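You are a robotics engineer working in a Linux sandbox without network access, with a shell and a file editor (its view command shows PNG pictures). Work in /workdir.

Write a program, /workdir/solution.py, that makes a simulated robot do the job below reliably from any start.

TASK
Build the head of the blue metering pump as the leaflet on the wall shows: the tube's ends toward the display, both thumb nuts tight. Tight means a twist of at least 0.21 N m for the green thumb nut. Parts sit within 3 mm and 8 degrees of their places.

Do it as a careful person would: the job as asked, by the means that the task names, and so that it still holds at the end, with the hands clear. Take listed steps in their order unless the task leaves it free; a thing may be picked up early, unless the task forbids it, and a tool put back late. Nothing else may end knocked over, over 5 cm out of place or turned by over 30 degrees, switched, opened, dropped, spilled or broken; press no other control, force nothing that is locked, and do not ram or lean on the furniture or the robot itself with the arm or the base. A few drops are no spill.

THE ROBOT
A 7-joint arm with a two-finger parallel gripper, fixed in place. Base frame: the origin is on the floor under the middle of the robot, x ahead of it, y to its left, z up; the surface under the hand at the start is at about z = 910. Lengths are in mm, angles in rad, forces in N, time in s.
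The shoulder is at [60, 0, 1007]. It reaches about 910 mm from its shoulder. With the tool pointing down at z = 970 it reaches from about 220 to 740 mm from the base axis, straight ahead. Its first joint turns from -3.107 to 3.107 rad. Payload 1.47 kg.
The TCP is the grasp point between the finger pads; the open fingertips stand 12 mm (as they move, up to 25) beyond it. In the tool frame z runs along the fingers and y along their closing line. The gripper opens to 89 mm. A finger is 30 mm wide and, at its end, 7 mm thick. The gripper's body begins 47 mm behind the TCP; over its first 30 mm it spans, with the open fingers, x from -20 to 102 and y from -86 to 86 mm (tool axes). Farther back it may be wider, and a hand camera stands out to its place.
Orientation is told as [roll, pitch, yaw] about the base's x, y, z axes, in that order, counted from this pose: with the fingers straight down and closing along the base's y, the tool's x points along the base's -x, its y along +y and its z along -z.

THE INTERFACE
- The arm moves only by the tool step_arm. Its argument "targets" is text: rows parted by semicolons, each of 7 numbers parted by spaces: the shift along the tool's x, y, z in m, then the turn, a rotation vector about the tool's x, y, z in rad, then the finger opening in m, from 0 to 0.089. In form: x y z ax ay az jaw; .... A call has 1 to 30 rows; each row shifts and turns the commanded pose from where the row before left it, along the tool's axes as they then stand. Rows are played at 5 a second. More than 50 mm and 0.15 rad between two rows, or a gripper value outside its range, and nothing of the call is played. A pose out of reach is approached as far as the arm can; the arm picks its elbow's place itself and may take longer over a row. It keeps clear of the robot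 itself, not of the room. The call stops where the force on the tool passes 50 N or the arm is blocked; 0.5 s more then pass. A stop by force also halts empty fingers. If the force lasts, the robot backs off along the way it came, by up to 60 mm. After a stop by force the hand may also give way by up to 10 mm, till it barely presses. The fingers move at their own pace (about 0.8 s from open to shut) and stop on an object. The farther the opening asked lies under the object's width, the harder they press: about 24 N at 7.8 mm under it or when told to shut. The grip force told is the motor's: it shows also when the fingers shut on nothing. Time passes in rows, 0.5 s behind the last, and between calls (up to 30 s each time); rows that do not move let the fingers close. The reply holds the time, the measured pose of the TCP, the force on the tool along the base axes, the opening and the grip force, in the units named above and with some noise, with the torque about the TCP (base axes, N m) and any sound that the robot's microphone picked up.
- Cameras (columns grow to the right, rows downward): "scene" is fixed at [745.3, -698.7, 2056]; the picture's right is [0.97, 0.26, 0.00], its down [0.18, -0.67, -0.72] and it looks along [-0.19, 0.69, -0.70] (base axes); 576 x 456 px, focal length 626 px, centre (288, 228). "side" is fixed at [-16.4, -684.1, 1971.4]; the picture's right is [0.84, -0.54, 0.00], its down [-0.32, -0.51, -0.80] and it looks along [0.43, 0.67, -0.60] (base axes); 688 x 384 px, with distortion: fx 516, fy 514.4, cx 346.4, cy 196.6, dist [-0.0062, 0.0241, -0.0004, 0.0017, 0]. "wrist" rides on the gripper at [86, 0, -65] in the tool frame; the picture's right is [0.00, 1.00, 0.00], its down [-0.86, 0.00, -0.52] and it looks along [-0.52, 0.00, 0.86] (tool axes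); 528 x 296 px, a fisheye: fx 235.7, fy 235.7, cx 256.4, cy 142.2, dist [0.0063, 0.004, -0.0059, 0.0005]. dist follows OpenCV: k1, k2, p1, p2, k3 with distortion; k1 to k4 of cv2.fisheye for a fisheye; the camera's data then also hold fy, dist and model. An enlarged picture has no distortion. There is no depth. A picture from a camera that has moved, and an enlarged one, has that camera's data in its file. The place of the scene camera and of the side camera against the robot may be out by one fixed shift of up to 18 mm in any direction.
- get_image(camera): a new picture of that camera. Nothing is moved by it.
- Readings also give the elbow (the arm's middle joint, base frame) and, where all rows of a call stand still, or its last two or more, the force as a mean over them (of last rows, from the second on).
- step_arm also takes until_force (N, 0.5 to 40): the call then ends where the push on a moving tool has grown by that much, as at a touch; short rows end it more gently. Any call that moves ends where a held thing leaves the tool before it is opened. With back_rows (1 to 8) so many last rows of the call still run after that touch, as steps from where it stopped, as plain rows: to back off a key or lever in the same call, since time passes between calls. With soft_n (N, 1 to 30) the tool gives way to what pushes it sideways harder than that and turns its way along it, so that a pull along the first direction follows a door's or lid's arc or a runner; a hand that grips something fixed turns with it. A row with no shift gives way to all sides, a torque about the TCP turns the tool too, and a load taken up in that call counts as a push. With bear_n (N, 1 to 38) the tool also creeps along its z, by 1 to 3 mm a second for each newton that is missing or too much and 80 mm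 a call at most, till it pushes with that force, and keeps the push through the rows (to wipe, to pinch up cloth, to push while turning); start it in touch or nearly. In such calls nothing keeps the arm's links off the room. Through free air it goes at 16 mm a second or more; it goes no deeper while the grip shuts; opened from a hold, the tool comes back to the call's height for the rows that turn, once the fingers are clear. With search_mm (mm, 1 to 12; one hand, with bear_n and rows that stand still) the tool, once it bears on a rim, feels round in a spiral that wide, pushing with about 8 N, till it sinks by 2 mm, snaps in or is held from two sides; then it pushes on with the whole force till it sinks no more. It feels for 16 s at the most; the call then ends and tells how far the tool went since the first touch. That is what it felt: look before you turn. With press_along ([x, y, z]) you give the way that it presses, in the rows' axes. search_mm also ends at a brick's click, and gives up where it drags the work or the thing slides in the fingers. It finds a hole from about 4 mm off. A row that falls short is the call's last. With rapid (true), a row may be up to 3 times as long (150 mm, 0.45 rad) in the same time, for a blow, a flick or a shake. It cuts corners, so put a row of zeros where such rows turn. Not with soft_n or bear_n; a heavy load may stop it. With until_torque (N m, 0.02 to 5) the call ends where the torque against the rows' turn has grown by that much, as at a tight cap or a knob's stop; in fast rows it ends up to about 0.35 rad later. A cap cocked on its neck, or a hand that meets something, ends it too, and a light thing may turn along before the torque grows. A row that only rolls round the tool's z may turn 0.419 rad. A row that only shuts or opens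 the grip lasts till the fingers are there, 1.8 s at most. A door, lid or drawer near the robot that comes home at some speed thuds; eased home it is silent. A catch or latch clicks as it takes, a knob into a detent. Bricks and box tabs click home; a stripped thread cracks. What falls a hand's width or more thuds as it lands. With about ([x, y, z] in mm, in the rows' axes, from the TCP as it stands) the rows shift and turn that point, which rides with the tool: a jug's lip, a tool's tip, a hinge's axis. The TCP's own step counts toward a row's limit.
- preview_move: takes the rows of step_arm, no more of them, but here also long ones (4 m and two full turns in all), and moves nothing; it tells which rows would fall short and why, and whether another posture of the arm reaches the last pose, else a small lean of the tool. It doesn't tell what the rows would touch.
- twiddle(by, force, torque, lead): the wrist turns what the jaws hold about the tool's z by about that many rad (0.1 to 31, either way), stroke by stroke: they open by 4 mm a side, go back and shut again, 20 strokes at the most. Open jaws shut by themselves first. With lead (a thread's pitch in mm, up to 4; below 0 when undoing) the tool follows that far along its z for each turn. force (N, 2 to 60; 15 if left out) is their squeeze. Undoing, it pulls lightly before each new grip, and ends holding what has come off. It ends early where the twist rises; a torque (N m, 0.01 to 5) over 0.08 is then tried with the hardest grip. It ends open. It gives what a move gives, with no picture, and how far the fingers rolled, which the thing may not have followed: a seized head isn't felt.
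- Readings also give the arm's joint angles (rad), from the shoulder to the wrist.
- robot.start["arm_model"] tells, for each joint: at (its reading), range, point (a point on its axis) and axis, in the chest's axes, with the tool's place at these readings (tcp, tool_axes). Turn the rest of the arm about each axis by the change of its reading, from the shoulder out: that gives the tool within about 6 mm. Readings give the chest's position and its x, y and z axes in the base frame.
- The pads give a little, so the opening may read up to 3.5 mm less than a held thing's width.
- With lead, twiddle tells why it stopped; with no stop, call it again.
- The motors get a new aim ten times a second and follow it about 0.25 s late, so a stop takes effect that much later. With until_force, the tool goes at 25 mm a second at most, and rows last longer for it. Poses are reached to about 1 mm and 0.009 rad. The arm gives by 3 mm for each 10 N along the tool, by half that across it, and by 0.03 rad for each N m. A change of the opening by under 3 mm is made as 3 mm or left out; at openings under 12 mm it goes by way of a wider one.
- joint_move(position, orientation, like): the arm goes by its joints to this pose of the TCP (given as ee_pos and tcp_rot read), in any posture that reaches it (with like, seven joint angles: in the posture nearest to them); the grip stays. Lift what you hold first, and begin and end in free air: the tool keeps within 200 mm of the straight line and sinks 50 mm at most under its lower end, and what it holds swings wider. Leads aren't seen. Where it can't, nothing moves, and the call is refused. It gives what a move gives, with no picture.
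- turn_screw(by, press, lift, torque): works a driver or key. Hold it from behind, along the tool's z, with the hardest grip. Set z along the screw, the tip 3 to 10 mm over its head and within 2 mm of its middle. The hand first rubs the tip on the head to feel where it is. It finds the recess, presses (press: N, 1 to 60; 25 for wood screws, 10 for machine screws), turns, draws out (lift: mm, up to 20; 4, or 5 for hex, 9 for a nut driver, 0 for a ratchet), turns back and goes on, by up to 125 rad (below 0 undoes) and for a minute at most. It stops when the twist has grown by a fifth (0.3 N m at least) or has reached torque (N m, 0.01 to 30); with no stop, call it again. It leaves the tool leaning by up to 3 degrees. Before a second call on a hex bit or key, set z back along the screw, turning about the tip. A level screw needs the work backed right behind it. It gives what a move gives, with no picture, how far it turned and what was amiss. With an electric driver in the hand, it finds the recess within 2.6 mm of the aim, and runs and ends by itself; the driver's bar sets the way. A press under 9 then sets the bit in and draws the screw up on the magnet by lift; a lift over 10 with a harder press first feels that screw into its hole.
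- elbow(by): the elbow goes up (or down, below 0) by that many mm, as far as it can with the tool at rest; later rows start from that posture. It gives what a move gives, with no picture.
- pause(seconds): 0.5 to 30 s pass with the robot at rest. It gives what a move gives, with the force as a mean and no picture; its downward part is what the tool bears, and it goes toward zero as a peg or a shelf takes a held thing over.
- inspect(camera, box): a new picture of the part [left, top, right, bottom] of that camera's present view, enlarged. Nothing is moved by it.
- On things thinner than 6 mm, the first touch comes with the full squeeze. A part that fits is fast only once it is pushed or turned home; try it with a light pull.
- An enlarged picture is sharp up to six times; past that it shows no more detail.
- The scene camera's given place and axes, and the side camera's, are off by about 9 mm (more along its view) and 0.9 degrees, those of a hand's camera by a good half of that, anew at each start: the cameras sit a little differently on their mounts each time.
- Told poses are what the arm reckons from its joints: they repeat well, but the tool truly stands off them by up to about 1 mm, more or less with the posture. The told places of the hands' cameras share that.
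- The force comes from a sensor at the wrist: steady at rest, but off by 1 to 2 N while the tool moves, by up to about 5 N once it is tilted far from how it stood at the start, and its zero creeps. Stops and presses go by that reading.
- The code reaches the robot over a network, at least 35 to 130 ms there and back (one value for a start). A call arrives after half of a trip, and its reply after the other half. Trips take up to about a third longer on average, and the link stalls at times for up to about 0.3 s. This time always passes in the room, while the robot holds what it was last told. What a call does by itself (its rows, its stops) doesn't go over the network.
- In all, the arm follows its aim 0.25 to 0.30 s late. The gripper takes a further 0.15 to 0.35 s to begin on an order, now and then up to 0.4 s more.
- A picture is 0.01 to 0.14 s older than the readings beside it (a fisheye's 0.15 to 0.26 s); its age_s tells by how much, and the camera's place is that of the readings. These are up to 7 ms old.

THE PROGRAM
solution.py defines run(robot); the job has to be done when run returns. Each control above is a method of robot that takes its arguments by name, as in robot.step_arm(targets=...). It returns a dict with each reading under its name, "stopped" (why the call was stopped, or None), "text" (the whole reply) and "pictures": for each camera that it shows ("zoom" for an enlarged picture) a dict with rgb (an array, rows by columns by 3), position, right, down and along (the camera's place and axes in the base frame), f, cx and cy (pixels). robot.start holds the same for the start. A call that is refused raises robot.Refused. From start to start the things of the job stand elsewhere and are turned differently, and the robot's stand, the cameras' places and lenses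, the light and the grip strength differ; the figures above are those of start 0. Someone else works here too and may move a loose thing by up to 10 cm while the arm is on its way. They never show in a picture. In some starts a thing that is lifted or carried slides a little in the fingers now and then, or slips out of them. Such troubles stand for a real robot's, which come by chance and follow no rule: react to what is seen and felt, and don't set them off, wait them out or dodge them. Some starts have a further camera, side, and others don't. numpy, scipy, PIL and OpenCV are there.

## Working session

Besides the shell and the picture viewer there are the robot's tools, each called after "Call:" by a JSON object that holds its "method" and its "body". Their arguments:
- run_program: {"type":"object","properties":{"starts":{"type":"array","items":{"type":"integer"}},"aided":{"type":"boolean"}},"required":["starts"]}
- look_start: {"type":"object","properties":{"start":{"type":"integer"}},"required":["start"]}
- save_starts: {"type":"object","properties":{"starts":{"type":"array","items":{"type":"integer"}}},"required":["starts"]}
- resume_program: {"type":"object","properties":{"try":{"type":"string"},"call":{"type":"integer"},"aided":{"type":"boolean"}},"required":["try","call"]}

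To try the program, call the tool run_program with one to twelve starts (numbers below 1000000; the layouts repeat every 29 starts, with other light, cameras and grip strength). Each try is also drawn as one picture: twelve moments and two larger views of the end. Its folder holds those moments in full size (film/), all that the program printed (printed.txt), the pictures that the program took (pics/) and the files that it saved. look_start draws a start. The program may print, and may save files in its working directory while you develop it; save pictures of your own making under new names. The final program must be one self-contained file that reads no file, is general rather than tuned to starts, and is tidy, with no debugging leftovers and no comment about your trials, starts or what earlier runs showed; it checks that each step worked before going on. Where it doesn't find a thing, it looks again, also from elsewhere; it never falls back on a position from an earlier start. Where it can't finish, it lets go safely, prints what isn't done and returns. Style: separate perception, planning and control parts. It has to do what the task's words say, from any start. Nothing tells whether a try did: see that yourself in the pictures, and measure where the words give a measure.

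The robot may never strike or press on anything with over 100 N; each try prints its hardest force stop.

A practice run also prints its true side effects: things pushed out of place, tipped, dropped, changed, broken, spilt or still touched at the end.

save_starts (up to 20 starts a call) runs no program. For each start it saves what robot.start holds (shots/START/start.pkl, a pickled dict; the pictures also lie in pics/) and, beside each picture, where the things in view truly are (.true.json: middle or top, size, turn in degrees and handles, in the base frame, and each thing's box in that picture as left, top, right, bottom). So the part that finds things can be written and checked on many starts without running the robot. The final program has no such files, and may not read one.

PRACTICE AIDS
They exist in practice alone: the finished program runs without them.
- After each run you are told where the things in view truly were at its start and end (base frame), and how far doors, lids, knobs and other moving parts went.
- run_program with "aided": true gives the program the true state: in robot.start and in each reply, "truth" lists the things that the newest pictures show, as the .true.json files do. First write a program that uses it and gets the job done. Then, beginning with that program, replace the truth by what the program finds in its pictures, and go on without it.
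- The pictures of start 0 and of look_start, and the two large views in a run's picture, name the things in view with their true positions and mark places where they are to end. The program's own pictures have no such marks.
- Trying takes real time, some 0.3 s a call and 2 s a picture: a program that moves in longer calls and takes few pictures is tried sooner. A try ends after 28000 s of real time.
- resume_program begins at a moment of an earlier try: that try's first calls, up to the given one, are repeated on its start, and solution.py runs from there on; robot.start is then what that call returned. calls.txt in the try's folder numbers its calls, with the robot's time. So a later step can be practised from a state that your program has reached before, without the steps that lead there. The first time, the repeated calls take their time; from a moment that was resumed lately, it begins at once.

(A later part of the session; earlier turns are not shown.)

```bash
cd /workdir/dev; cat log.py; echo ------; cat mc.py; echo ------; cat t29.py; echo -----; cat res.py; echo -----; cat rec.py; echo ----; cat mod.py; cat ed.py
```

```text
# ---- development logging ----
import sys, pickle, traceback, os
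np.set_printoptions(precision=2, suppress=True, linewidth=200)
def _p(T): return f"[{T[0,3]:.1f} {T[1,3]:.1f} {T[2,3]:.1f} y{np.degrees(yaw_of(T)):.0f} l{np.degrees(slant_of(T)[0]):.0f}]"
def _c(T): return change_of(T)*[1,1,1,57.3,57.3,57.3]
class _Proxy:
    def __init__(s, robot): s.r=robot; s.start=robot.start; s.Refused=robot.Refused; s.n=globals().get('_N0',0); s.t=0; s.truth=None; s.low=False
    def __getattr__(s, name):
        def call(**k):
            r=getattr(s.r,name)(**k); s.n+=1; s.t=r.get('time_s',s.t)
            if r.get('truth'): s.truth=r['truth']
            if name not in ('inspect','get_image','preview_move'):
                with open('joints.txt','a') as f: print(s.n,name[:4],r['ee_pos'],r['tcp_rot'],r['joint angles'],r['elbow'],r['width'],r['stopped'] or '',*[l for l in r['text'].split('\n') if 'short' in l or 'reach' in l],file=f)
            snd=[l for l in r['text'].split('\n') if l.startswith('heard')]
            if r.get('stopped') or snd or name in ('twiddle','elbow') or 'search_mm' in k or 'soft_n' in k:
                print(f"  #{s.n} t={s.t} {name[:4]} {' '.join(f'{a}={b}' for a,b in k.items() if a not in ('targets','by','lead','torque'))} STOP={str(r.get('stopped')).split(';')[0][:70]} {snd or ''} {r.get('ee_pos')} w={r.get('width')} F={r.get('ft_force')}", *[l for l in r['text'].split('\n') if l.startswith('fingers')])
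            if 'elbow' in r and r['elbow'][2]<1130 and not s.low: print('  LOW ELBOW',s.n,r['elbow'])
            if 'elbow' in r: s.low=r['elbow'][2]<1130
            return r
        return call
_R=None; _recs=[]; _states={}; _quiet=[0]; _A=None
def _pk(x): return ('part',x.kind.name,x.pose.copy()) if isinstance(x,Part) else x
def _vw(v): return dict(v.__dict__,rgb=cv2.imencode('.png',v.rgb.astype(np.uint8))[1])
def _wrap_fn(name, show, rec=False, hush=True):
    f=globals()[name]
    def g(*a,**k):
        a0=[_pk(x) for x in a[1:]]
        _quiet[0]+=hush
        try: out=f(*a,**k)
        finally: _quiet[0]-=hush
        if _quiet[0]: return out
        m=show(out,*a,**k)
        if m: print(f"  #{_R.n} {name}: {m}")
        if m and rec: _recs.append((_R.n,name,_vw(a[0][0] if isinstance(a[0],list) else a[0]),[x.name if isinstance(x,Kind) else x for x in a0],[_pk(x) for x in out]))
        return out
    globals()[name]=g
def _snap(A):
    sc=A.scene
    return dict(mount=A.arm.mount,fitted=[_pk(p) for p in A.fitted],held=_pk(A.held),origin=A.origin,jaw=A.arm.jaw,aim=A.arm.aim,
                scene=sc and (sc.pump,[_pk(p) for p in sc.loose],sc.clutter.astype(np.int16),sc.walls.astype(np.int16)))
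def _wrap_m(cls,name,say=True):
    f=getattr(cls,name)
    def g(self,*a,**k):
        global _A; _A=self
        if say: print(f"#{_R.n} t={_R.t} {name} {a[0].kind.name if a and hasattr(a[0],'kind') else ''} at {_p(self.arm.pose)}")
        _states[_R.n]=(name,[_pk(x) for x in a],_snap(self))
        return f(self,*a,**k)
    setattr(cls,name,g)
def _scene(s,views,*a):
    _recs.append((_R.n,'survey',[_vw(v) for v in views],s.pump,[_pk(p) for p in s.fitted]))
    return f"pump {_p(s.pump)} "+'; '.join(p.kind.name[:3]+_p(frame(p.middle,yaw_of(p.pose),*slant_of(p.pose))) for p in s.loose)
_wrap_fn('map_bench',_scene)
_wrap_fn('identify',lambda o,v,kind,spot,r: f"{kind.name} off={o[0].pose[:2,3]-spot[:2,3]} at {o[0].middle} tilt={np.degrees(o[0].tilt):.0f} agree={o[1]:.2f}",True)
def _stray(o,views,pump,fitted,seat):
    _recs.append((_R.n,'stray',[_vw(v) for v in views],pump,[_pk(p) for p in fitted]))
    return 'None' if o is None else f"{o.middle} tilt={np.degrees(o.tilt):.0f}"
_wrap_fn('find_stray',_stray)
_wrap_fn('find_askew',lambda o,views,pump,seat: _stray(o,views,pump,[],seat))
_wrap_fn('plan_righting',lambda o,scene,part,tried: f"hand={_p(part.pose@o[0])} wind={winding(part.pose@o[0]):.2f} room={clearance(part.pose@o[0],hand_boxes(part.kind.width+SPREAD),scene.obstacles(part.level,part)):.1f} land={_p(o[1])} wind={winding(o[1]):.2f} room={clearance(o[1],hand_boxes(part.kind.width+SPREAD),scene.obstacles(scene.bench,part)):.1f}")
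_wrap_fn('find_in_hand',lambda o,v,held: f"{held.kind.name} change={o[0].middle-held.middle} {_c(o[0].pose@inverse(held.pose))[3:]} agree={o[1]:.2f}",True)
_wrap_fn('refine',lambda o,v,part,*a,**k: f"{part.kind.name} off={o[0].middle-part.middle} agree={o[1]:.2f}" ,True)
_wrap_fn('refine_freely',lambda o,v,part: f"{part.kind.name} at {o[0].middle} tilt={np.degrees(o[0].tilt):.0f} agree={o[1]:.2f}",True)
_f=find_seated
def find_seated(views,pump,seat,height):
    if len(views)==1: return _f(views,pump,seat,height)
    _quiet[0]+=1
    try: out=_f(views,pump,seat,height)
    finally: _quiet[0]-=1
    if out: print('  ALREADY SEATED',seat.kind.name,height)
    return out
_wrap_fn('calibrate',lambda o,*a: f"mount={_c(o[0])}")
_wrap_fn('find_plate',lambda o,*a: None if o is not None else 'NONE')
_wrap_fn('fit',lambda o,v,outline,guess,*a: f"plate change={o[0][:3,3]-guess[:3,3]} {np.degrees(yaw_of(o[0])-yaw_of(guess)):.2f} n={v[0].sees(apply(o[0],outline[:,:3])).sum()} agree={o[1]:.2f}")
_wrap_fn('plan_transfer',lambda o,scene,part,seat,tried: f"hand={_p(part.pose@o[0])} roll={slant_of(part.pose@o[0])[1]:.2f} wind={winding(part.pose@o[0]):.2f} head={headroom(part.pose@o[0]):.0f} room={clearance(part.pose@o[0],hand_boxes(part.kind.width+SPREAD),np.vstack([scene.things(but=part),scene.walls])):.1f} seat={_p(scene.pump@o[1]@o[0])}")
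def _route(o,scene,start,w,goal,opening,held):
    if o[1]<8: return f"top={max(T[2,3] for T in o[0]):.0f} room={o[1]:.1f}"
_wrap_fn('plan_route',_route)
for _n in ('survey','install','insert','tighten','let_go','set_down'): _wrap_m(Assembler,_n)
_run=run
def run(robot):
    global _R
    out=sys.stdout; sys.stdout=open('log.txt','w',buffering=1); _R=_Proxy(robot)
    try: _run(_R)
    except Exception: traceback.print_exc(file=sys.stdout); print('CRASH')
    pickle.dump(_recs,open('recs.pkl','wb')); pickle.dump(_states,open('states.pkl','wb'))
    sys.stdout=out
    print(' | '.join(l.strip().replace('; looking again','')[:60] for l in open('log.txt') if not l.startswith((' ','#')))[-500:])
------
"""python3 mc.py kinds layout:stand ...  offline planning of whole jobs"""
from rec import *
L=pickle.load(open('/tmp/layouts.pkl','rb'))
def build(k,pump):
    p0,loose,cl,w=L[k]; M=pump@S.inverse(p0); w=w.astype(float); w=w[S.apply(S.inverse(p0),w)[:,0]>-240]
    parts=[S.Part(K[n],M@T,pump[2,3]-68) for _,n,T in loose]
    return S.Scene(pump,[],parts,[],S.apply(M,cl.astype(float)),S.apply(M,w))
def job(sc,only=None,verbose=False):
    aim=S.calibration_stations(sc.pump[:3,3])[-1]; out=[]
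    for step in S.STEPS:
        kind=step.kind; seat=step.moved(sc.fitted[0].pose) if kind is S.ROLLER else step
        part=min([p for p in sc.loose if p.kind is kind],key=lambda p:S.gap(p.pose,sc.pump))
        if only and kind.name[:3] not in only:
            sc.loose.remove(part); sc.fitted.append(seat); aim=S.facing_out(sc.pump[:3,3]+(0,0,105)-20*S.outward(sc.pump[:3,3]),0); continue
        grip,goal=S.plan_transfer(sc,part,seat.pose,[]); hand=part.pose@grip
        room=S.clearance(hand,S.hand_boxes(kind.width+12),sc.obstacles(part.level,part))
        hover=S.backed_off(hand,min(kind.height+30,S.headroom(hand)-3))
        _,r1=S.plan_route(sc,aim,S.winding(aim),hover,kind.width+12,None)
        sc.loose.remove(part); held=S.Part(kind,S.inverse(grip)); seated=sc.pump@goal@grip
        top=S.raised(seated,kind.entry-goal[2,3]+14)
        route,r2=S.plan_route(sc,hand,S.winding(hand),top,kind.width,held)
        r3=S.clearance(seated,S.hand_boxes(kind.width+8),sc.obstacles(sc.pump[2,3]+kind.floor))
        aim=S.climb(seated,seated[2,3]-goal[2,3]+72)[-1]; sc.fitted.append(S.Part(kind,goal))
        bad=room<1 or r1<1 or r2<1 or r3<0 or S.headroom(hand)<15 or S.headroom(top)<-3
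        l,ro=S.slant_of(hand)
        if bad or verbose or abs(ro)>0.01: out.append(f"{'BAD ' if bad else ''}{kind.name[:3]} r{np.linalg.norm(part.middle[:2]-S.SHOULDER[:2]):.0f} x{grip[0,3]:.0f} l{l:.2f} ro{ro:.1f} w{S.winding(hand):.1f} room{room:.0f} head{S.headroom(hand):.0f} to{r1:.0f} carry{r2:.0f} seat{r3:.0f} top{S.headroom(top):.0f}")
    return out
if __name__=='__main__':
    only=sys.argv[1].split(',') if sys.argv[1]!='all' else None
    for a in sys.argv[2:]:
        k,s=map(int,a.split(':')); t=time.time()
        print(a,' | '.join(job(build(k,L[s][0]),only,k==s)),f'{time.time()-t:.0f}s',flush=True)
------
from rec import *
import os
L={}
for d in sorted(glob.glob('/workdir/runs/0[234]*_start*')):
    k=int(d.split('start')[1])%29
    if not os.path.exists(d+'/states.pkl') or int(d.split('/')[-1][:3]) not in (32,33,42): continue
    try: st=pickle.load(open(d+'/states.pkl','rb'))
    except Exception: continue
    c=[s for n,(name,a,s) in st.items() if name=='install' and not s['fitted'] and len(s['scene'][1])==9]
    if c: L[k]=c[0]['scene']
pickle.dump(L,open('/tmp/layouts.pkl','wb')); print(sorted(L))
im=np.full((900,1400,3),255,np.uint8); col={'rotor':(0,200,255),'roller':(128,128,128),'cassette':(0,0,255),'cover':(255,150,0),'thumb nut':(0,180,0)}
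for k,(pump,loose,cl,w) in sorted(L.items()):
    row=[]
    for _,n,T in loose:
        p=S.Part(K[n],T); r=np.linalg.norm(p.middle[:2]-S.SHOULDER[:2]); l=S.apply(S.inverse(pump),p.middle)
        if n in('cover','cassette','rotor'): row.append(f"{n[:3]} r{r:.0f} ({l[0]:.0f},{l[1]:.0f}) y{np.degrees(S.yaw_of(S.inverse(pump)@T)):.0f}")
        for q in S.apply(S.inverse(pump),p.solid[::3]): cv2.circle(im,(int(700-q[1]*1.3),int(400-q[0]*1.3)),1,col[n],-1)
    for q in S.apply(S.inverse(pump),np.vstack([cl[cl[:,2]<925],w[w[:,2]<925]]).astype(float)): cv2.circle(im,(int(700-q[1]*1.3),int(400-q[0]*1.3)),1,(0,0,0),-1)
    q=S.apply(S.inverse(pump),S.SHOULDER); cv2.circle(im,(int(700-q[1]*1.3),int(400-q[0]*1.3)),6,(255,0,255),-1)
    print(k,P(pump),f"r{np.linalg.norm(pump[:2,3]-S.SHOULDER[:2]):.0f}",'; '.join(sorted(row)),'small max r',int(max(np.linalg.norm(T[:2,3]-S.SHOULDER[:2]) for _,n,T in loose if n in('roller','thumb nut'))))
cv2.rectangle(im,(700-97,400-81),(700+97,400+81),(255,0,0),2)
cv2.imwrite('m.png',im)
-----
"""python3 res.py run:call ... [extra.py]: builds solution.py for resuming those runs at those calls."""
import sys,pickle,numpy as np,mod
table={}
for arg in [a for a in sys.argv[1:] if ':' in a]:
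    run,call=arg.split(':'); call=int(call)
    st=pickle.load(open(f'/workdir/runs/{run}/states.pkl','rb'))
    k=max(n for n in st if n<=call); s=st[k][2]
    t=[float(l.split()[1]) for l in open(f'/workdir/runs/{run}/calls.txt') if l.split()[0]==str(call)][0]
    table[t]=(call,[(p[1],p[2].tolist()) for p in s['fitted']])
    print(arg,t,'fitted',[p[1] for p in s['fitted']])
txt=f'''
_TABLE={table}
_init=Assembler.__init__
def _preset(self,robot):
    call,fitted=_TABLE[min(_TABLE,key=lambda t:abs(t-robot.start['time_s']))]
    robot.n=call
    _init(self,robot)
    K={{k.name:k for k in KINDS}}
    self.fitted=[Part(K[n],np.array(T)) for n,T in fitted]
    self.arm.move(*climb(self.arm.aim, BENCH_HEIGHT + 300))
Assembler.__init__=_preset
'''
open('/tmp/res_part.py','w').write(txt)
open('/workdir/solution.py','w').write(mod.source(['/tmp/res_part.py',*[a for a in sys.argv[1:] if ':' not in a],'/workdir/dev/log.py']))
-----
import mod,pickle,numpy as np,cv2,glob,sys,time
from tile import tile
S=mod.load(); K={k.name:k for k in S.KINDS}
np.set_printoptions(precision=2,suppress=True,linewidth=200)
def view(d):
    v=S.View.__new__(S.View); v.__dict__.update(d); v.rgb=cv2.imdecode(d['rgb'],1).astype(np.float32); return v
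def un(x): return S.Part(K[x[1]],x[2]) if isinstance(x,tuple) and len(x)==3 and isinstance(x[0],str) else x
def recs(run): return pickle.load(open(f'/workdir/runs/{run}/recs.pkl','rb'))
def draw(v,parts,crop=None,size=320):
    im=np.clip(v.rgb[...,::-1]*1.2,0,255).astype(np.uint8).copy(); px=v.project(parts[0].outline(v.eye)[:,:3])
    c=(px.max(0)+px.min(0))/2; h=crop or max((px.max(0)-px.min(0)).max()*0.7,30); s=size/2/h
    im=cv2.warpAffine(im,np.array([[s,0,size/2-s*c[0]],[0,s,size/2-s*c[1]]]),(size,size),flags=cv2.INTER_CUBIC)
    for p,col in zip(parts,[(255,0,255),(0,255,255),(255,255,0)]):
        for q in (v.project(p.outline(v.eye)[:,:3])-c)*s+size/2: cv2.circle(im,(int(q[0]*16),int(q[1]*16)),16,col,-1,cv2.LINE_AA,4)
    return im
_view=view
def view(d):
    v=_view(d)
    if not hasattr(v,'blinds'): v.blinds=[(v.hand,[*S.finger_boxes(v.opening), np.array([(-42, -52, 42), (38, 52, 150)])])]
    return v
def P(T): return f"[{T[0,3]:.1f} {T[1,3]:.1f} {T[2,3]:.1f} y{np.degrees(S.yaw_of(T)):.0f} l{np.degrees(S.slant_of(T)[0]):.0f}]"
----
import glob,sys,types
def source(extra=()):
    return ''.join(open(f).read() for f in sorted(glob.glob('/workdir/src/[0-9]*.py'))+list(extra))
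def load():
    m=types.ModuleType('sol'); sys.modules['sol']=m
    src=source(); open('/tmp/sol.py','w').write(src)
    exec(compile(src,'/tmp/sol.py','exec'),m.__dict__); return m
if __name__=='__main__':
    open('/workdir/solution.py','w').write(source(sys.argv[1:]).rstrip()+'\n')
def sub(p, *pairs):
    p='/workdir/src/'+p; s=open(p).read()
    for a,b in pairs:
        assert s.count(a)==1,(p,a,s.count(a))
        s=s.replace(a,b)
    open(p,'w').write(s)
def between(p,a,b,new):
    p='/workdir/src/'+p; s=open(p).read()
    i=s.index(a); j=s.index(b,i) if b else len(s)
    open(p,'w').write(s[:i]+new+s[j:])
```

```bash
cd /workdir; cat src/46_bench.py; ls runs/050_start28 runs/050_start24; tail -30 runs/050_start24/printed.txt; tail -30 runs/050_start28/printed.txt
```

```text
# ==================================================================================================
# Perception: the bench
# ==================================================================================================

def mosaic(views, grid):
    """The colour that most views give each cell, as a multiple of the bench's own colour."""
    middle = np.linalg.norm(grid.points - grid.middle, axis=2) < 260
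    layers = []
    for view in views:
        image, seen = view.from_above(grid)
        own = np.median(image[seen & middle], axis=0)
        layers.append(np.where(seen[..., None], (image + 3) / (own + 3), np.inf))
    count = np.isfinite(layers).sum(axis=0, keepdims=True)
    colours = np.take_along_axis(np.sort(layers, axis=0), np.maximum(count - 1, 0) // 2, axis=0)[0]
    return np.where(count[0] > 0, colours, 0.01)


def sweep(views, grid, heights):
    """For each height over the grid: how well the views agree on an edge there, from 0 to 1."""
    floor = Grid(grid.middle, 2 * grid.half, grid.pitch)
    floors = []
    for view in views:
        image, seen = view.from_above(floor)
        seen = ndimage.binary_erosion(seen, iterations=4)
        floors.append(np.dstack([np.log(image.mean(axis=2) + 5), seen]).astype(np.float32))
    for height in heights:
        total, power, count = 0, 0, 0
        for view, image in zip(views, floors):
            stretch = 1 / (1 - height / (view.eye[2] - grid.middle[2]))
            shift = (view.eye + stretch * (grid.corner - view.eye) - floor.corner)[:2] / grid.pitch
            layer = cv2.warpAffine(image, np.column_stack([stretch * np.eye(2), shift]),
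                                   (grid.size, grid.size),
                                   flags=cv2.INTER_LINEAR | cv2.WARP_INVERSE_MAP)
            grey, seen = cv2.GaussianBlur(layer[..., 0], (0, 0), 0.8), layer[..., 1] > 0.99
            slope = np.array([cv2.Sobel(grey, -1, 1, 0), cv2.Sobel(grey, -1, 0, 1)])
            slope *= seen / (cv2.magnitude(*slope) + 0.12)
            total, power, count = total + slope, power + slope ** 2, count + seen
        pairs = (total ** 2 - power).sum(axis=0) / np.maximum(count * (count - 1), 20)
        yield cv2.GaussianBlur(pairs, (0, 0), 2.5)


def identify(views, kind, spot, radius):
    """The way of lying near a spot that the three best views agree with most, and how well."""
    body = apply(spot, kind.solid)
    views = sorted(views, key=lambda view: np.linalg.norm(view.eye - spot[:3, 3])
                   - 2000 * view.sees(body).mean())
    rated = []
    for lie in kind.lies:
        part, _ = locate(views[0], Part(kind, spot @ lie, spot[2, 3]), radius)
        agreements = [refine([view], part, level_doubt(part, 1.5, 0.03))[1] for view in views[:3]]
        rated.append((part, np.mean(agreements)))
    return max(rated, key=lambda entry: entry[1] - 0.08 * entry[0].toppled)


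def patches(mask, grid, kind):
    """(row, column) of the mask's patches that are of a kind's size; small ones may touch."""
    mask = cv2.morphologyEx(mask.astype(np.uint8), cv2.MORPH_CLOSE, np.ones((3, 3)))
    contours = cv2.findContours(mask, cv2.RETR_EXTERNAL, cv2.CHAIN_APPROX_SIMPLE)[0]
    if kind.drums:
        depth = ndimage.distance_transform_edt(cv2.drawContours(mask, contours, -1, 1, cv2.FILLED))
        depth = grid.pitch * ndimage.gaussian_filter(depth, 1.0)
        peaks = depth == ndimage.maximum_filter(depth, 9)
        return np.argwhere(peaks & (depth > 4.5) & (depth < kind.radius + 4))
    rectangles = [cv2.minAreaRect(contour) for contour in contours]
    sizes = [grid.pitch * (np.sort(sides)[::-1] + 1) for _, sides, _ in rectangles]
    return [middle[::-1] for (middle, _, _), size in zip(rectangles, sizes)
            if (size > 0.6 * np.array(kind.size)).all() and size[0] < 1.3 * kind.size[0] + 15]


def spot_parts(views, grid, colours, pump, fitted):
    """The parts that lie on the bench, by colour, size and outline; the surest of too many."""
    light, bench = colours.mean(axis=2), pump[2, 3] - PLATE_HEIGHT
    parts = []
    for kind in sorted(KINDS, key=lambda kind: -kind.radius):
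        mask = kind.shows(light, *np.moveaxis(colours / light[..., None], 2, 0))
        spots = [frame((*grid.place(*cell)[:2], bench)) for cell in patches(mask, grid, kind)]
        sights = [identify(views, kind, spot, 4 + 0.35 * kind.radius) for spot in spots]
        for part, agreement in sorted(sights, key=lambda sight: -sight[1]):
            sure = agreement > (0.73 if part.toppled else 0.6)
            apart = all(other.distance_to(part.middle) > 4 for other in parts)
            if sure and apart and gap(part.pose, pump) > 65 and missing(kind, fitted + parts):
                parts.append(part)
    return parts


def find_stray(views, pump, fitted, seat):
    """A part for this seat that has dropped onto the plate or the part under the seat, or None."""
    twins = [part.moved(pump) for part in fitted if part.kind is seat.kind]
    views = [view.behind(twins) for view in views]
    spots = product((-45, -15, 15, 45), (-54, -18, 18, 54), (0, seat.pose[2, 3]))
    part, agreement = max((identify(views, seat.kind, pump @ frame(spot), 19) for spot in spots),
                          key=lambda entry: entry[1])
    return part if agreement > 0.6 else None


def find_askew(views, pump, seat):
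    """A large part for this seat that has dropped onto the pump and rests there anyhow, or None."""
    views = sorted(views, key=lambda view: -view.sees(apply(pump, PUMP_SOLID)).mean())[:7]
    above = min(views, key=lambda view: gap(view.pose, pump))
    middle = apply(pump, seat.middle)
    part = Part(seat.kind, frame(-middle) @ pump @ seat.pose, pump[2, 3])
    rises = np.arange(0, seat.kind.entry - seat.pose[2, 3] + 1, 12)
    yaws = np.arange(-0.8, 0.8, max(2.2 / seat.kind.radius, 0.05))
    sights = []
    for lean, roll in product(np.linspace(-0.4, 0.4, 5), repeat=2):
        trials = [part.moved(frame(middle + (0, 0, rise), 0, lean, roll) @ frame(yaw=yaw))
                  for rise, yaw in product(rises, yaws)]
        index, shift = match(above, [trial.outline(above.eye) for trial in trials], 65)
        sights.append(refine_freely(views, trials[index].moved(shift)))
    part, agreement = max(sights, key=lambda sight: sight[1])
    return part if agreement > 0.55 else None


def find_again(view, part):
    """Finds a loose part from close by, also if it was moved a little or rests on something."""
    if part.askew:
        return refine_freely([view], part)
    found, agreement = identify([view], part.kind, part.spot, 30)
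    if agreement < 0.7 and not part.kind.drums:
        propped, better = refine_freely([view], found)
        if better > agreement + 0.15:
            return propped, better
    return found, agreement


def plain_cells(colours):
    """The cells that have the bench's own colour, in light or in shadow."""
    light = colours.mean(axis=2)
    return (np.abs(colours / light[..., None] - 1).max(axis=2) < 0.06) & (abs(light - 0.9) < 0.45)


def bare_top(colours):
    """The largest patch of plain cells."""
    labels, _ = ndimage.label(ndimage.binary_opening(plain_cells(colours), iterations=4))
    return labels == np.bincount(labels[labels > 0]).argmax()


def find_clearings(grid, colours, bench):
    """Spots of the bench, not far from the pump, that have nothing near them."""
    free = grid.pitch * ndimage.distance_transform_edt(bare_top(colours)) > 40
    free &= np.linalg.norm(grid.points - grid.middle, axis=2) < 250
    return [(x, y, bench) for x, y, _ in grid.points[::15, ::15][free[::15, ::15]]]


def find_clutter(views, grid, colours, pump, parts):
    """Points that fill what else stands on the bench, and the walls round it."""
    bench, plain = pump[2, 3] - PLATE_HEIGHT, plain_cells(colours)

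    # Glass shows little, so a faint edge counts where the thing also has a foot to stand on.
    needed = np.where(plain, 0.37, 0.17)
    heights = np.arange(8, 240, 4.0)
    floor = Grid((*grid.middle[:2], bench), grid.half, grid.pitch)
    scores = np.array(list(sweep(views, floor, heights)))
    peaks = (scores > needed) & (scores >= ndimage.maximum_filter1d(scores, 5, axis=0))
    tops = (peaks * heights[:, None, None]).max(axis=0)

    known = np.zeros(tops.shape, np.uint8)
    for solid in (apply(pump, 1.18 * PUMP_SOLID), *[part.solid for part in parts]):
        cv2.fillConvexPoly(known, cv2.convexHull(grid.cells(solid)), 1)
    room = np.vstack([np.argwhere(bare_top(colours))[:, ::-1], grid.cells([np.zeros(3)])])
    room = cv2.convexHull(room.astype(np.int32))
    inside = cv2.fillConvexPoly(np.zeros_like(known), room, 1) > 0
    tops[ndimage.binary_dilation(known, iterations=6) | ~inside] = 0
    tops[(tops < 30) & (plain | ndimage.binary_dilation(known, iterations=14))] = 0     # shadows
    tops = ndimage.grey_opening(tops, size=2)
    patches, _ = ndimage.label(tops > 10, np.ones((3, 3)))
    tops[np.bincount(patches.ravel())[patches] < 12] = 0

    tops = ndimage.maximum_filter(tops, size=3)[::2, ::2]
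    things = np.column_stack([grid.points[::2, ::2, :2][tops > 10], bench + 3 + tops[tops > 10]])
    corners = [grid.place(row, column)[:2] for column, row in [*room[:, 0], room[0, 0]]]
    walls = np.vstack([np.linspace(a, b, int(np.linalg.norm(b - a) / 12) + 1, endpoint=False)
                       for a, b in zip(corners, corners[1:])])
    walls = np.column_stack([walls, np.full(len(walls), bench + 450)])
    return extrude(things, bench), extrude(walls, bench)


@dataclass
class Scene:
    pump: np.ndarray
    fitted: list            # parts at their seats, in the pump's frame
    loose: list
    clearings: list
    clutter: np.ndarray
    walls: np.ndarray

    @property
    def bench(self):
        return self.pump[2, 3] - PLATE_HEIGHT

    def things(self, but=None):
        """Points that fill everything on the bench, but for one loose part."""
        parts = [*self.loose, *[part.moved(self.pump) for part in self.fitted]]
        return np.vstack([apply(self.pump, PUMP_SOLID), self.clutter,
                          *[part.solid for part in parts if part is not but]])

    def obstacles(self, level, but=None):
        """The things and walls that stand up over a level."""
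        points = np.vstack([self.things(but), self.walls])
        return points[points[:, 2] > level + 1]


def map_bench(views, pump, fitted):
    bench = pump[2, 3] - PLATE_HEIGHT
    views = [view.behind(pump=pump) for view in views]
    grid = Grid((*pump[:2, 3], bench + 18), 440, 2.0)
    colours = mosaic(views, grid)
    loose = spot_parts(views, grid, colours, pump, fitted)
    return Scene(pump, fitted, loose, find_clearings(grid, colours, bench),
                 *find_clutter(views, grid, colours, pump, loose))


runs/050_start24:
calls.txt
film
film.png
joints.txt
log.txt
pics
printed.txt
recs.pkl
solution.py
states.pkl

runs/050_start28:
calls.txt
film
film.png
joints.txt
log.txt
pics
printed.txt
recs.pkl
solution.py
states.pkl
cassette: the fingers met something beside it | thumb nut: the hand was stopped on its way | thumb nut: the hand was stopped on its way | thumb nut: the hand was stopped on its way | thumb nut: the hand was stopped on its way | thumb nut: the hand was stopped on its way | thumb nut: the hand was stopped on its way | thumb nut: the hand was stopped on its way | thumb nut: the hand was stopped on its way | thumb nut: the hand was stopped on its way | Not done: thumb nut.
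cassette: the hand was stopped on its way | cassette: there is no free way for the hand | cassette: the hand was stopped on its way | cassette: there is no free way for the hand | cassette: there is no free way for the hand | cassette: the hand was stopped on its way | cassette: there is no free way for the hand | cassette: the hand was stopped on its way | cassette: there is no free way for the hand | Not done: cassette, cover, thumb nut, thumb nut.
```

```bash
cd /workdir; cat runs/050_start24/log.txt | cut -c1-260 | sed -n 1,175p | grep -v "fit:\|refine\|identify" | cut -c1-230 | head -90; sed -n 95,140p runs/050_start24/joints.txt | cut -c1-260
```

```text
#1 t=0 survey  at [307.5 254.8 1204.6 y0 l0]
  #39 calibrate: mount=[  2.88  -1.99 -11.18   0.15   0.54   0.22]
  #39 map_bench: pump [242.8 625.8 977.6 y45 l0] cov[143.1 787.3 930.6 y-55 l-0]; cas[-16.9 673.4 924.6 y-99 l0]; rot[62.7 566.3 923.7 y-36 l0]; thu[126.2 490.2 917.7 y0 l0]; thu[450.4 520.7 917.7 y-0 l-0]; rol[88.8 623.7 918.7 y0
#39 t=41.3 install rotor at [224.5 586.8 1112.5 y3 l0]
  #40 plan_transfer: hand=[63.1 563.6 935.1 y-81 l7] roll=0.00 wind=0.16 head=285 room=15.0 seat=[242.9 623.1 1003.1 y-90 l7]
#46 t=70.0 insert rotor at [63.2 564.7 935.0 y-82 l7]
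  #49 find_in_hand: rotor change=[-0.13 -0.01  0.22] [-0.02  0.09  0.27] agree=0.83
#56 t=84.8 install roller at [243.4 623.8 1074.5 y-90 l7]
  #57 plan_transfer: hand=[310.8 511.0 943.9 y-45 l17] roll=0.00 wind=1.24 head=266 room=15.0 seat=[262.4 635.4 1022.0 y-60 l17]
#63 t=96.1 insert roller at [310.5 511.0 944.5 y-45 l17]
  #66 find_in_hand: roller change=[-0.2   0.15  0.06] [-0.   -0.01 -0.01] agree=0.83
#73 t=110.2 install roller at [262.0 635.0 1084.6 y-60 l17]
  #74 plan_transfer: hand=[86.9 616.5 943.9 y-105 l17] roll=0.00 wind=-0.22 head=283 room=15.0 seat=[230.8 635.2 1022.4 y-60 l17]
#80 t=121.4 insert roller at [87.4 617.4 943.8 y-105 l17]
  #83 find_in_hand: roller change=[0.   0.19 0.04] [-0.   -0.06 -0.02] agree=0.79
#90 t=135.7 install roller at [230.6 635.4 1084.4 y-60 l17]
  #91 plan_transfer: hand=[266.2 469.2 943.7 y-75 l9] roll=0.00 wind=0.68 head=323 room=15.0 seat=[228.9 607.3 1022.4 y-60 l9]
#97 t=147.0 insert roller at [265.5 469.7 943.7 y-75 l8]
  #100 find_in_hand: roller change=[-0.27  0.03 -0.04] [-0.01 -0.16 -0.01] agree=0.78
#107 t=161.6 install roller at [229.6 607.1 1084.2 y-60 l9]
  #108 plan_transfer: hand=[194.1 464.2 943.7 y-60 l9] roll=0.00 wind=0.80 head=342 room=15.0 seat=[261.1 608.0 1022.2 y-45 l9]
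#114 t=173.1 insert roller at [193.9 464.8 944.7 y-60 l9]
  #117 find_in_hand: roller change=[ 0.27  0.07 -0.04] [-0.   -0.2  -0.01] agree=0.84
#124 t=188.0 install cassette at [261.1 608.1 1085.2 y-45 l9]
  #125 plan_transfer: hand=[-32.3 608.8 946.9 y-99 l9] roll=-0.00 wind=-0.31 head=223 room=15.0 seat=[286.1 576.0 1015.5 y-45 l9]
  #129 t=197.3 step until_force=6 STOP=stopped in row 3: the arm was blocked (arm near the robot's body)  [-31.4, 608.1, 998.6] w=45.6 F=[0.4, 0.1, 0.1]
cassette: the fingers met something beside it
#129 t=197.3 let_go  at [-31.4 608.1 998.6 y-99 l9]
  #130 t=198.4 step  STOP=stopped in row 3: the arm was blocked (arm near the robot's body)  [-31.1, 608.2, 1050.5] w=45.6 F=[0.6, 0.0, 1.6]
#130 t=198.4 survey  at [-31.1 608.2 1050.5 y-99 l9]
  #165 calibrate: mount=[  2.64  -1.37 -11.07   0.23   0.58   0.2 ]
  #165 map_bench: pump [242.7 625.9 978.3 y45 l-0] cov[143.7 787.6 931.4 y-55 l0]; cas[-16.2 673.3 925.4 y-99 l-0]; thu[126.8 489.9 918.3 y0 l0]; thu[450.3 520.7 918.3 y0 l0]
#165 t=232.1 install cassette at [227.3 572.7 1124.5 y3 l-0]
  #166 plan_transfer: hand=[-31.9 608.9 947.7 y81 l-9] roll=0.00 wind=2.83 head=222 room=15.0 seat=[286.0 575.6 1015.5 y135 l-9]
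#172 t=257.1 insert cassette at [-32.5 607.6 947.4 y81 l-9]
  #176 find_in_hand: cassette change=[ 0.11 -0.52 -0.29] [-0.    0.22 -0.09] agree=0.77
  #180 t=279.2 step until_force=5 STOP=stopped in row 16: the force on the tool changed by as much as was ask  [287.0, 574.2, 1045.4] w=33.8 F=[-0.2, 0.0, -0.2]
  #181 t=284.6 step bear_n=6 search_mm=3 STOP=stopped in row 2: it sank and bears again, or is held from two sides  [286.2, 575.9, 1015.6] w=33.8 F=[0.9, -0.6, -0.5]
  #182 t=286.0 step soft_n=1.5 STOP=None  [286.3, 575.9, 1015.6] w=33.8 F=[0.2, -0.5, -0.4]
#186 t=289.6 install cover at [287.0 576.2 1087.9 y135 l-8]
  #188 t=292.4 elbo  STOP=None  [286.9, 576.2, 1088.2] w=67.6 F=[0.3, -0.6, -0.9]
  #188 plan_transfer: hand=[159.1 761.2 943.6 y-55 l17] roll=0.20 wind=0.74 head=56 room=12.6 seat=[262.6 602.7 1023.7 y-45 l17]
#195 t=306.4 insert cover at [159.1 761.4 943.9 y-55 l17]
  #198 find_in_hand: cover change=[-0.24 -0.4   0.09] [-0.03  0.13 -0.03] agree=0.89
#205 t=322.7 install thumb nut at [262.9 602.6 1066.9 y-45 l17]
  #206 plan_transfer: hand=[126.8 486.1 940.2 y-90 l9] roll=-0.00 wind=0.14 head=352 room=15.0 seat=[279.3 584.6 1044.4 y-105 l9]
#212 t=335.7 insert thumb nut at [127.0 485.5 940.4 y-90 l8]
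  #215 find_in_hand: thumb nut change=[-0.21 -0.26 -0.12] [-0.01  0.02  0.  ] agree=0.81
#222 t=350.7 tighten thumb nut at [279.8 584.1 1080.9 y-105 l9]
  #226 t=419.8 twid  STOP=None  [280.9, 588.5, 1045.8] w=41.4 F=[0.5, -0.5, -0.6] fingers rolled: 18.675
  #229 t=491.9 twid  STOP=None  [280.3, 588.0, 1045.7] w=42.2 F=[0.4, -0.7, -0.6] fingers rolled: 18.85
  #232 t=514.4 twid  STOP=the twist at the wrist rose to the torque asked for  [280.6, 587.5, 1048.6] w=42.6 F=[0.5, -0.4, -0.8] fingers rolled: 0.471
#235 t=516.8 install thumb nut at [280.3 587.8 1078.7 y-83 l-0]
  #236 plan_transfer: hand=[442.9 520.7 940.4 y-180 l17] roll=-0.00 wind=-0.94 head=204 room=15.0 seat=[200.0 658.2 1044.5 y-135 l17]
  LOW ELBOW 240 [28.9, 271.0, 1126.1]
#242 t=530.8 insert thumb nut at [443.0 520.3 940.8 y180 l17]
  #245 find_in_hand: thumb nut change=[ 0.37 -0.11 -0.07] [-0.    0.01  0.01] agree=0.75
#252 t=549.1 tighten thumb nut at [199.6 658.0 1080.9 y-135 l17]
thumb nut: the hand was stopped on its way
#255 t=555.0 let_go  at [198.5 631.5 1067.6 y-102 l-0]
#256 t=557.2 survey  at [172.8 514.2 1210.4 y-102 l-0]
  #291 calibrate: mount=[  2.95  -1.9  -10.87   0.13   0.53   0.25]
  #291 map_bench: pump [242.8 625.7 978.3 y45 l-0] 
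#291 t=590.4 install thumb nut at [229.2 578.0 1123.7 y3 l0]
  ALREADY SEATED thumb nut 6.0
#291 t=590.4 tighten thumb nut at [229.2 578.0 1123.7 y3 l0]
thumb nut: the hand was stopped on its way
#294 t=611.6 let_go  at [198.6 634.7 1063.7 y-102 l0]
#295 t=613.8 survey  at [172.5 517.0 1209.1 y-102 l0]
thumb nut: the hand was stopped on its way
#296 t=615.1 let_go  at [175.0 517.4 1212.0 y-103 l2]
#297 t=616.5 survey  at [175.1 517.4 1212.2 y-103 l2]
thumb nut: the hand was stopped on its way
#298 t=617.2 let_go  at [175.1 516.9 1213.4 y-103 l2]
#299 t=618.6 survey  at [175.2 517.0 1213.2 y-103 l2]
thumb nut: the hand was stopped on its way
#300 t=619.4 let_go  at [175.4 517.9 1214.0 y-103 l3]
#301 t=620.7 survey  at [175.2 517.9 1214.1 y-103 l3]
thumb nut: the hand was stopped on its way
#302 t=622.0 let_go  at [176.3 518.6 1215.3 y-103 l3]
#303 t=623.3 survey  at [176.4 518.3 1215.2 y-103 l3]
thumb nut: the hand was stopped on its way
#304 t=624.2 let_go  at [177.0 518.8 1216.4 y-103 l3]
#305 t=625.5 survey  at [177.1 518.7 1215.9 y-103 l3]
thumb nut: the hand was stopped on its way
#306 t=626.3 let_go  at [177.0 519.8 1217.3 y-103 l3]
#307 t=627.7 survey  at [177.1 519.8 1217.1 y-103 l3]
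thumb nut: the hand was stopped on its way
#308 t=628.4 let_go  at [177.1 519.5 1218.1 y-103 l4]
Not done: thumb nut.
169 step [-32.6, 607.7, 1003.2] [-0.002, -0.152, 1.417] [-1.025, -0.4, 2.669, 1.499, 0.15, 1.138, -2.922] [-1.0, 147.0, 1258.8] 46.0 
170 step [-32.6, 607.7, 947.3] [-0.002, -0.152, 1.417] [-1.044, -0.428, 2.705, 1.616, 0.157, 0.991, -2.923] [-4.0, 154.0, 1253.8] 46.0 
172 step [-32.5, 607.6, 947.4] [-0.002, -0.152, 1.417] [-1.044, -0.428, 2.705, 1.616, 0.157, 0.991, -2.923] [-4.0, 154.0, 1253.8] 33.8 
173 step [108.8, 536.1, 1034.2] [-0.004, -0.15, -1.79] [-1.018, -0.485, 2.239, 1.361, 0.365, 1.623, -0.108] [7.9, 162.1, 1251.1] 33.8 
174 step [286.8, 574.0, 1083.1] [0.002, -0.155, 2.358] [-1.435, -0.724, 2.025, 1.004, 0.805, 1.723, 1.641] [78.0, 215.9, 1211.0] 33.8 
177 step [287.0, 573.5, 1076.5] [0.002, -0.155, 2.358] [-1.414, -0.723, 2.018, 1.038, 0.803, 1.702, 1.63] [73.9, 215.1, 1211.9] 33.8 
178 step [286.8, 573.8, 1075.2] [0.002, -0.155, 2.358] [-1.41, -0.721, 2.016, 1.044, 0.801, 1.698, 1.628] [73.0, 215.0, 1211.9] 33.8 
179 step [287.2, 574.4, 1072.8] [0.002, -0.155, 2.358] [-1.407, -0.723, 2.014, 1.051, 0.803, 1.691, 1.627] [72.9, 216.0, 1212.1] 33.8 
180 step [287.0, 574.2, 1045.4] [0.002, -0.155, 2.358] [-1.347, -0.726, 1.995, 1.162, 0.808, 1.616, 1.592] [60.1, 216.0, 1212.0] 33.8 stopped in row 16: the force on the tool changed by as much as was asked; the commanded pose now lies on the row's line, as fa
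181 step [286.2, 575.9, 1015.6] [-0.002, -0.132, 2.365] [-1.3, -0.752, 1.981, 1.239, 0.81, 1.55, 1.564] [49.1, 220.0, 1207.0] 33.8 stopped in row 2: it sank and bears again, or is held from two sides; the commanded pose is now the measured one
182 step [286.3, 575.9, 1015.6] [-0.002, -0.134, 2.365] [-1.3, -0.752, 1.981, 1.239, 0.81, 1.55, 1.564] [49.1, 220.0, 1207.0] 33.8 
183 step [286.3, 575.9, 1015.6] [-0.002, -0.134, 2.365] [-1.3, -0.752, 1.981, 1.239, 0.81, 1.55, 1.564] [49.1, 220.0, 1207.0] 33.8 
184 step [286.4, 575.9, 1015.6] [-0.002, -0.134, 2.365] [-1.3, -0.752, 1.981, 1.241, 0.81, 1.55, 1.564] [49.1, 220.0, 1207.0] 41.4 
185 step [287.0, 576.2, 1087.9] [-0.002, -0.134, 2.365] [-1.45, -0.754, 2.0, 0.944, 0.824, 1.759, 1.642] [81.1, 221.2, 1206.0] 41.4 
187 step [287.0, 576.2, 1087.9] [-0.002, -0.134, 2.365] [-1.45, -0.754, 2.0, 0.944, 0.824, 1.759, 1.642] [81.1, 221.2, 1206.0] 67.6 
188 elbo [286.9, 576.2, 1088.2] [-0.002, -0.133, 2.367] [-1.792, -0.548, 2.793, 0.984, 0.307, 1.599, 1.841] [120.1, 186.0, 1231.1] 67.6  out of reach, approached as far as the arm can: row 1
189 step [153.0, 757.4, 979.1] [0.211, 0.297, -0.903] [-1.466, -0.913, 2.601, 0.852, 0.55, 1.124, -0.969] [59.6, 261.1, 1151.0] 67.6 
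190 step [153.1, 757.3, 978.7] [0.211, 0.295, -0.902] [-1.468, -0.913, 2.601, 0.85, 0.55, 1.124, -0.969] [59.6, 261.1, 1151.0] 67.6 
192 step [154.7, 758.0, 973.7] [0.211, 0.295, -0.902] [-1.468, -0.918, 2.601, 0.857, 0.553, 1.115, -0.974] [60.0, 261.0, 1148.9] 67.6 
193 step [159.2, 761.4, 943.7] [0.211, 0.295, -0.902] [-1.463, -0.942, 2.602, 0.902, 0.576, 1.052, -1.0] [57.8, 264.9, 1143.0] 67.6 
195 step [159.1, 761.4, 943.9] [0.211, 0.295, -0.902] [-1.463, -0.942, 2.602, 0.902, 0.576, 1.051, -1.0] [57.8, 264.9, 1143.0] 55.9 
196 step [262.7, 603.2, 1062.6] [0.204, 0.293, -0.722] [-1.398, -0.394, 2.423, 1.447, 0.532, 1.152, -1.454] [69.0, 153.1, 1261.8] 55.9 
199 step [263.3, 603.1, 1056.2] [0.204, 0.293, -0.722] [-1.395, -0.396, 2.421, 1.466, 0.538, 1.136, -1.461] [68.0, 153.1, 1262.1] 55.9 
200 step [263.5, 603.1, 1053.6] [0.204, 0.293, -0.722] [-1.395, -0.396, 2.419, 1.471, 0.539, 1.129, -1.464] [68.0, 153.1, 1262.1] 55.9 
201 step [263.2, 602.8, 1051.5] [0.206, 0.293, -0.731] [-1.386, -0.394, 2.416, 1.482, 0.538, 1.119, -1.456] [66.8, 153.1, 1262.0] 55.9 
202 step [262.8, 602.6, 1041.7] [0.204, 0.293, -0.73] [-1.381, -0.396, 2.416, 1.508, 0.545, 1.096, -1.466] [66.0, 153.1, 1262.0] 55.9 
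203 step [262.7, 602.6, 1041.6] [0.209, 0.295, -0.728] [-1.377, -0.393, 2.414, 1.515, 0.545, 1.087, -1.47] [66.0, 152.0, 1262.8] 63.5 
204 step [262.9, 602.6, 1066.9] [0.211, 0.295, -0.728] [-1.381, -0.393, 2.398, 1.447, 0.538, 1.154, -1.45] [67.1, 152.1, 1262.8] 63.5 
206 step [262.8, 602.6, 1066.8] [0.211, 0.295, -0.728] [-1.381, -0.393, 2.398, 1.447, 0.538, 1.154, -1.45] [67.1, 152.1, 1262.8] 39.5 
207 step [127.3, 485.5, 986.2] [0.002, 0.147, -1.573] [-0.867, 0.075, 2.311, 2.08, -0.047, 0.965, -0.103] [81.0, 35.0, 1302.1] 39.5 
209 step [127.5, 485.5, 982.1] [0.002, 0.147, -1.573] [-0.866, 0.07, 2.307, 2.089, -0.044, 0.953, -0.105] [80.1, 37.1, 1302.0] 39.5 
210 step [127.0, 485.4, 940.3] [0.004, 0.147, -1.564] [-0.848, 0.005, 2.274, 2.166, 0.021, 0.833, -0.164] [68.9, 50.9, 1300.2] 39.5 
212 step [127.0, 485.5, 940.4] [0.002, 0.147, -1.564] [-0.848, 0.005, 2.274, 2.166, 0.021, 0.833, -0.164] [68.9, 50.9, 1300.2] 27.7 
213 step [279.2, 582.9, 1077.1] [0.0, 0.155, -1.829] [-1.347, -0.538, 2.251, 1.222, 0.461, 1.415, -0.34] [59.8, 183.3, 1241.9] 27.4 
216 step [279.6, 583.9, 1070.0] [0.0, 0.153, -1.829] [-1.34, -0.539, 2.25, 1.241, 0.464, 1.398, -0.344] [59.1, 183.0, 1241.1] 27.4 
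217 step [279.6, 584.0, 1067.9] [0.0, 0.153, -1.829] [-1.337, -0.539, 2.248, 1.25, 0.464, 1.391, -0.346] [57.9, 183.0, 1242.0] 27.4 
218 step [279.5, 583.9, 1065.5] [0.0, 0.15, -1.834] [-1.337, -0.545, 2.246, 1.248, 0.466, 1.393, -0.34] [58.1, 184.2, 1240.9] 27.4 
219 step [279.0, 584.0, 1050.2] [0.0, 0.15, -1.834] [-1.316, -0.543, 2.241, 1.302, 0.469, 1.347, -0.349] [55.0, 184.2, 1240.9] 27.4 
220 step [279.3, 584.1, 1049.1] [0.0, 0.15, -1.834] [-1.314, -0.543, 2.241, 1.306, 0.469, 1.344, -0.351] [54.0, 184.0, 1241.1] 36.5 
221 step [279.8, 584.1, 1080.9] [0.0, 0.15, -1.834] [-1.353, -0.557, 2.236, 1.189, 0.478, 1.443, -0.34] [61.2, 187.0, 1239.0] 36.5 
223 step [279.7, 584.1, 1080.8] [0.0, 0.15, -1.834] [-1.353, -0.557, 2.236, 1.189, 0.478, 1.443, -0.34] [61.2, 187.0, 1239.0] 39.5 
224 step [278.9, 584.2, 1084.2] [-0.002, 0.0, -1.931] [-1.58, -0.759, 2.299, 0.763, 0.555, 1.78, -0.204] [101.0, 227.1, 1195.1] 39.5 
225 step [280.5, 588.6, 1048.7] [-0.002, 0.0, -1.931] [-1.517, -0.726, 2.321, 0.941, 0.51, 1.646, -0.22] [86.0, 222.9, 1201.9] 39.5 
226 twid [280.9, 588.5, 1045.8] [0.01, -0.007, 1.375] [-1.358, -1.026, 1.592, 0.923, 1.124, 1.873, 2.567] [58.0, 256.9, 1158.1] 41.4 
227 step [280.9, 588.5, 1045.8] [0.01, -0.007, 1.375] [-1.358, -1.026, 1.592, 0.923, 1.124, 1.873, 2.567] [58.0, 256.9, 1158.1] 41.4 
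228 step [280.6, 588.6, 1048.7] [0.003, 0.0, -1.93] [-1.386, -0.901, 1.857, 0.913, 0.873, 1.773, -0.346] [65.9, 243.9, 1177.0] 38.8 
```

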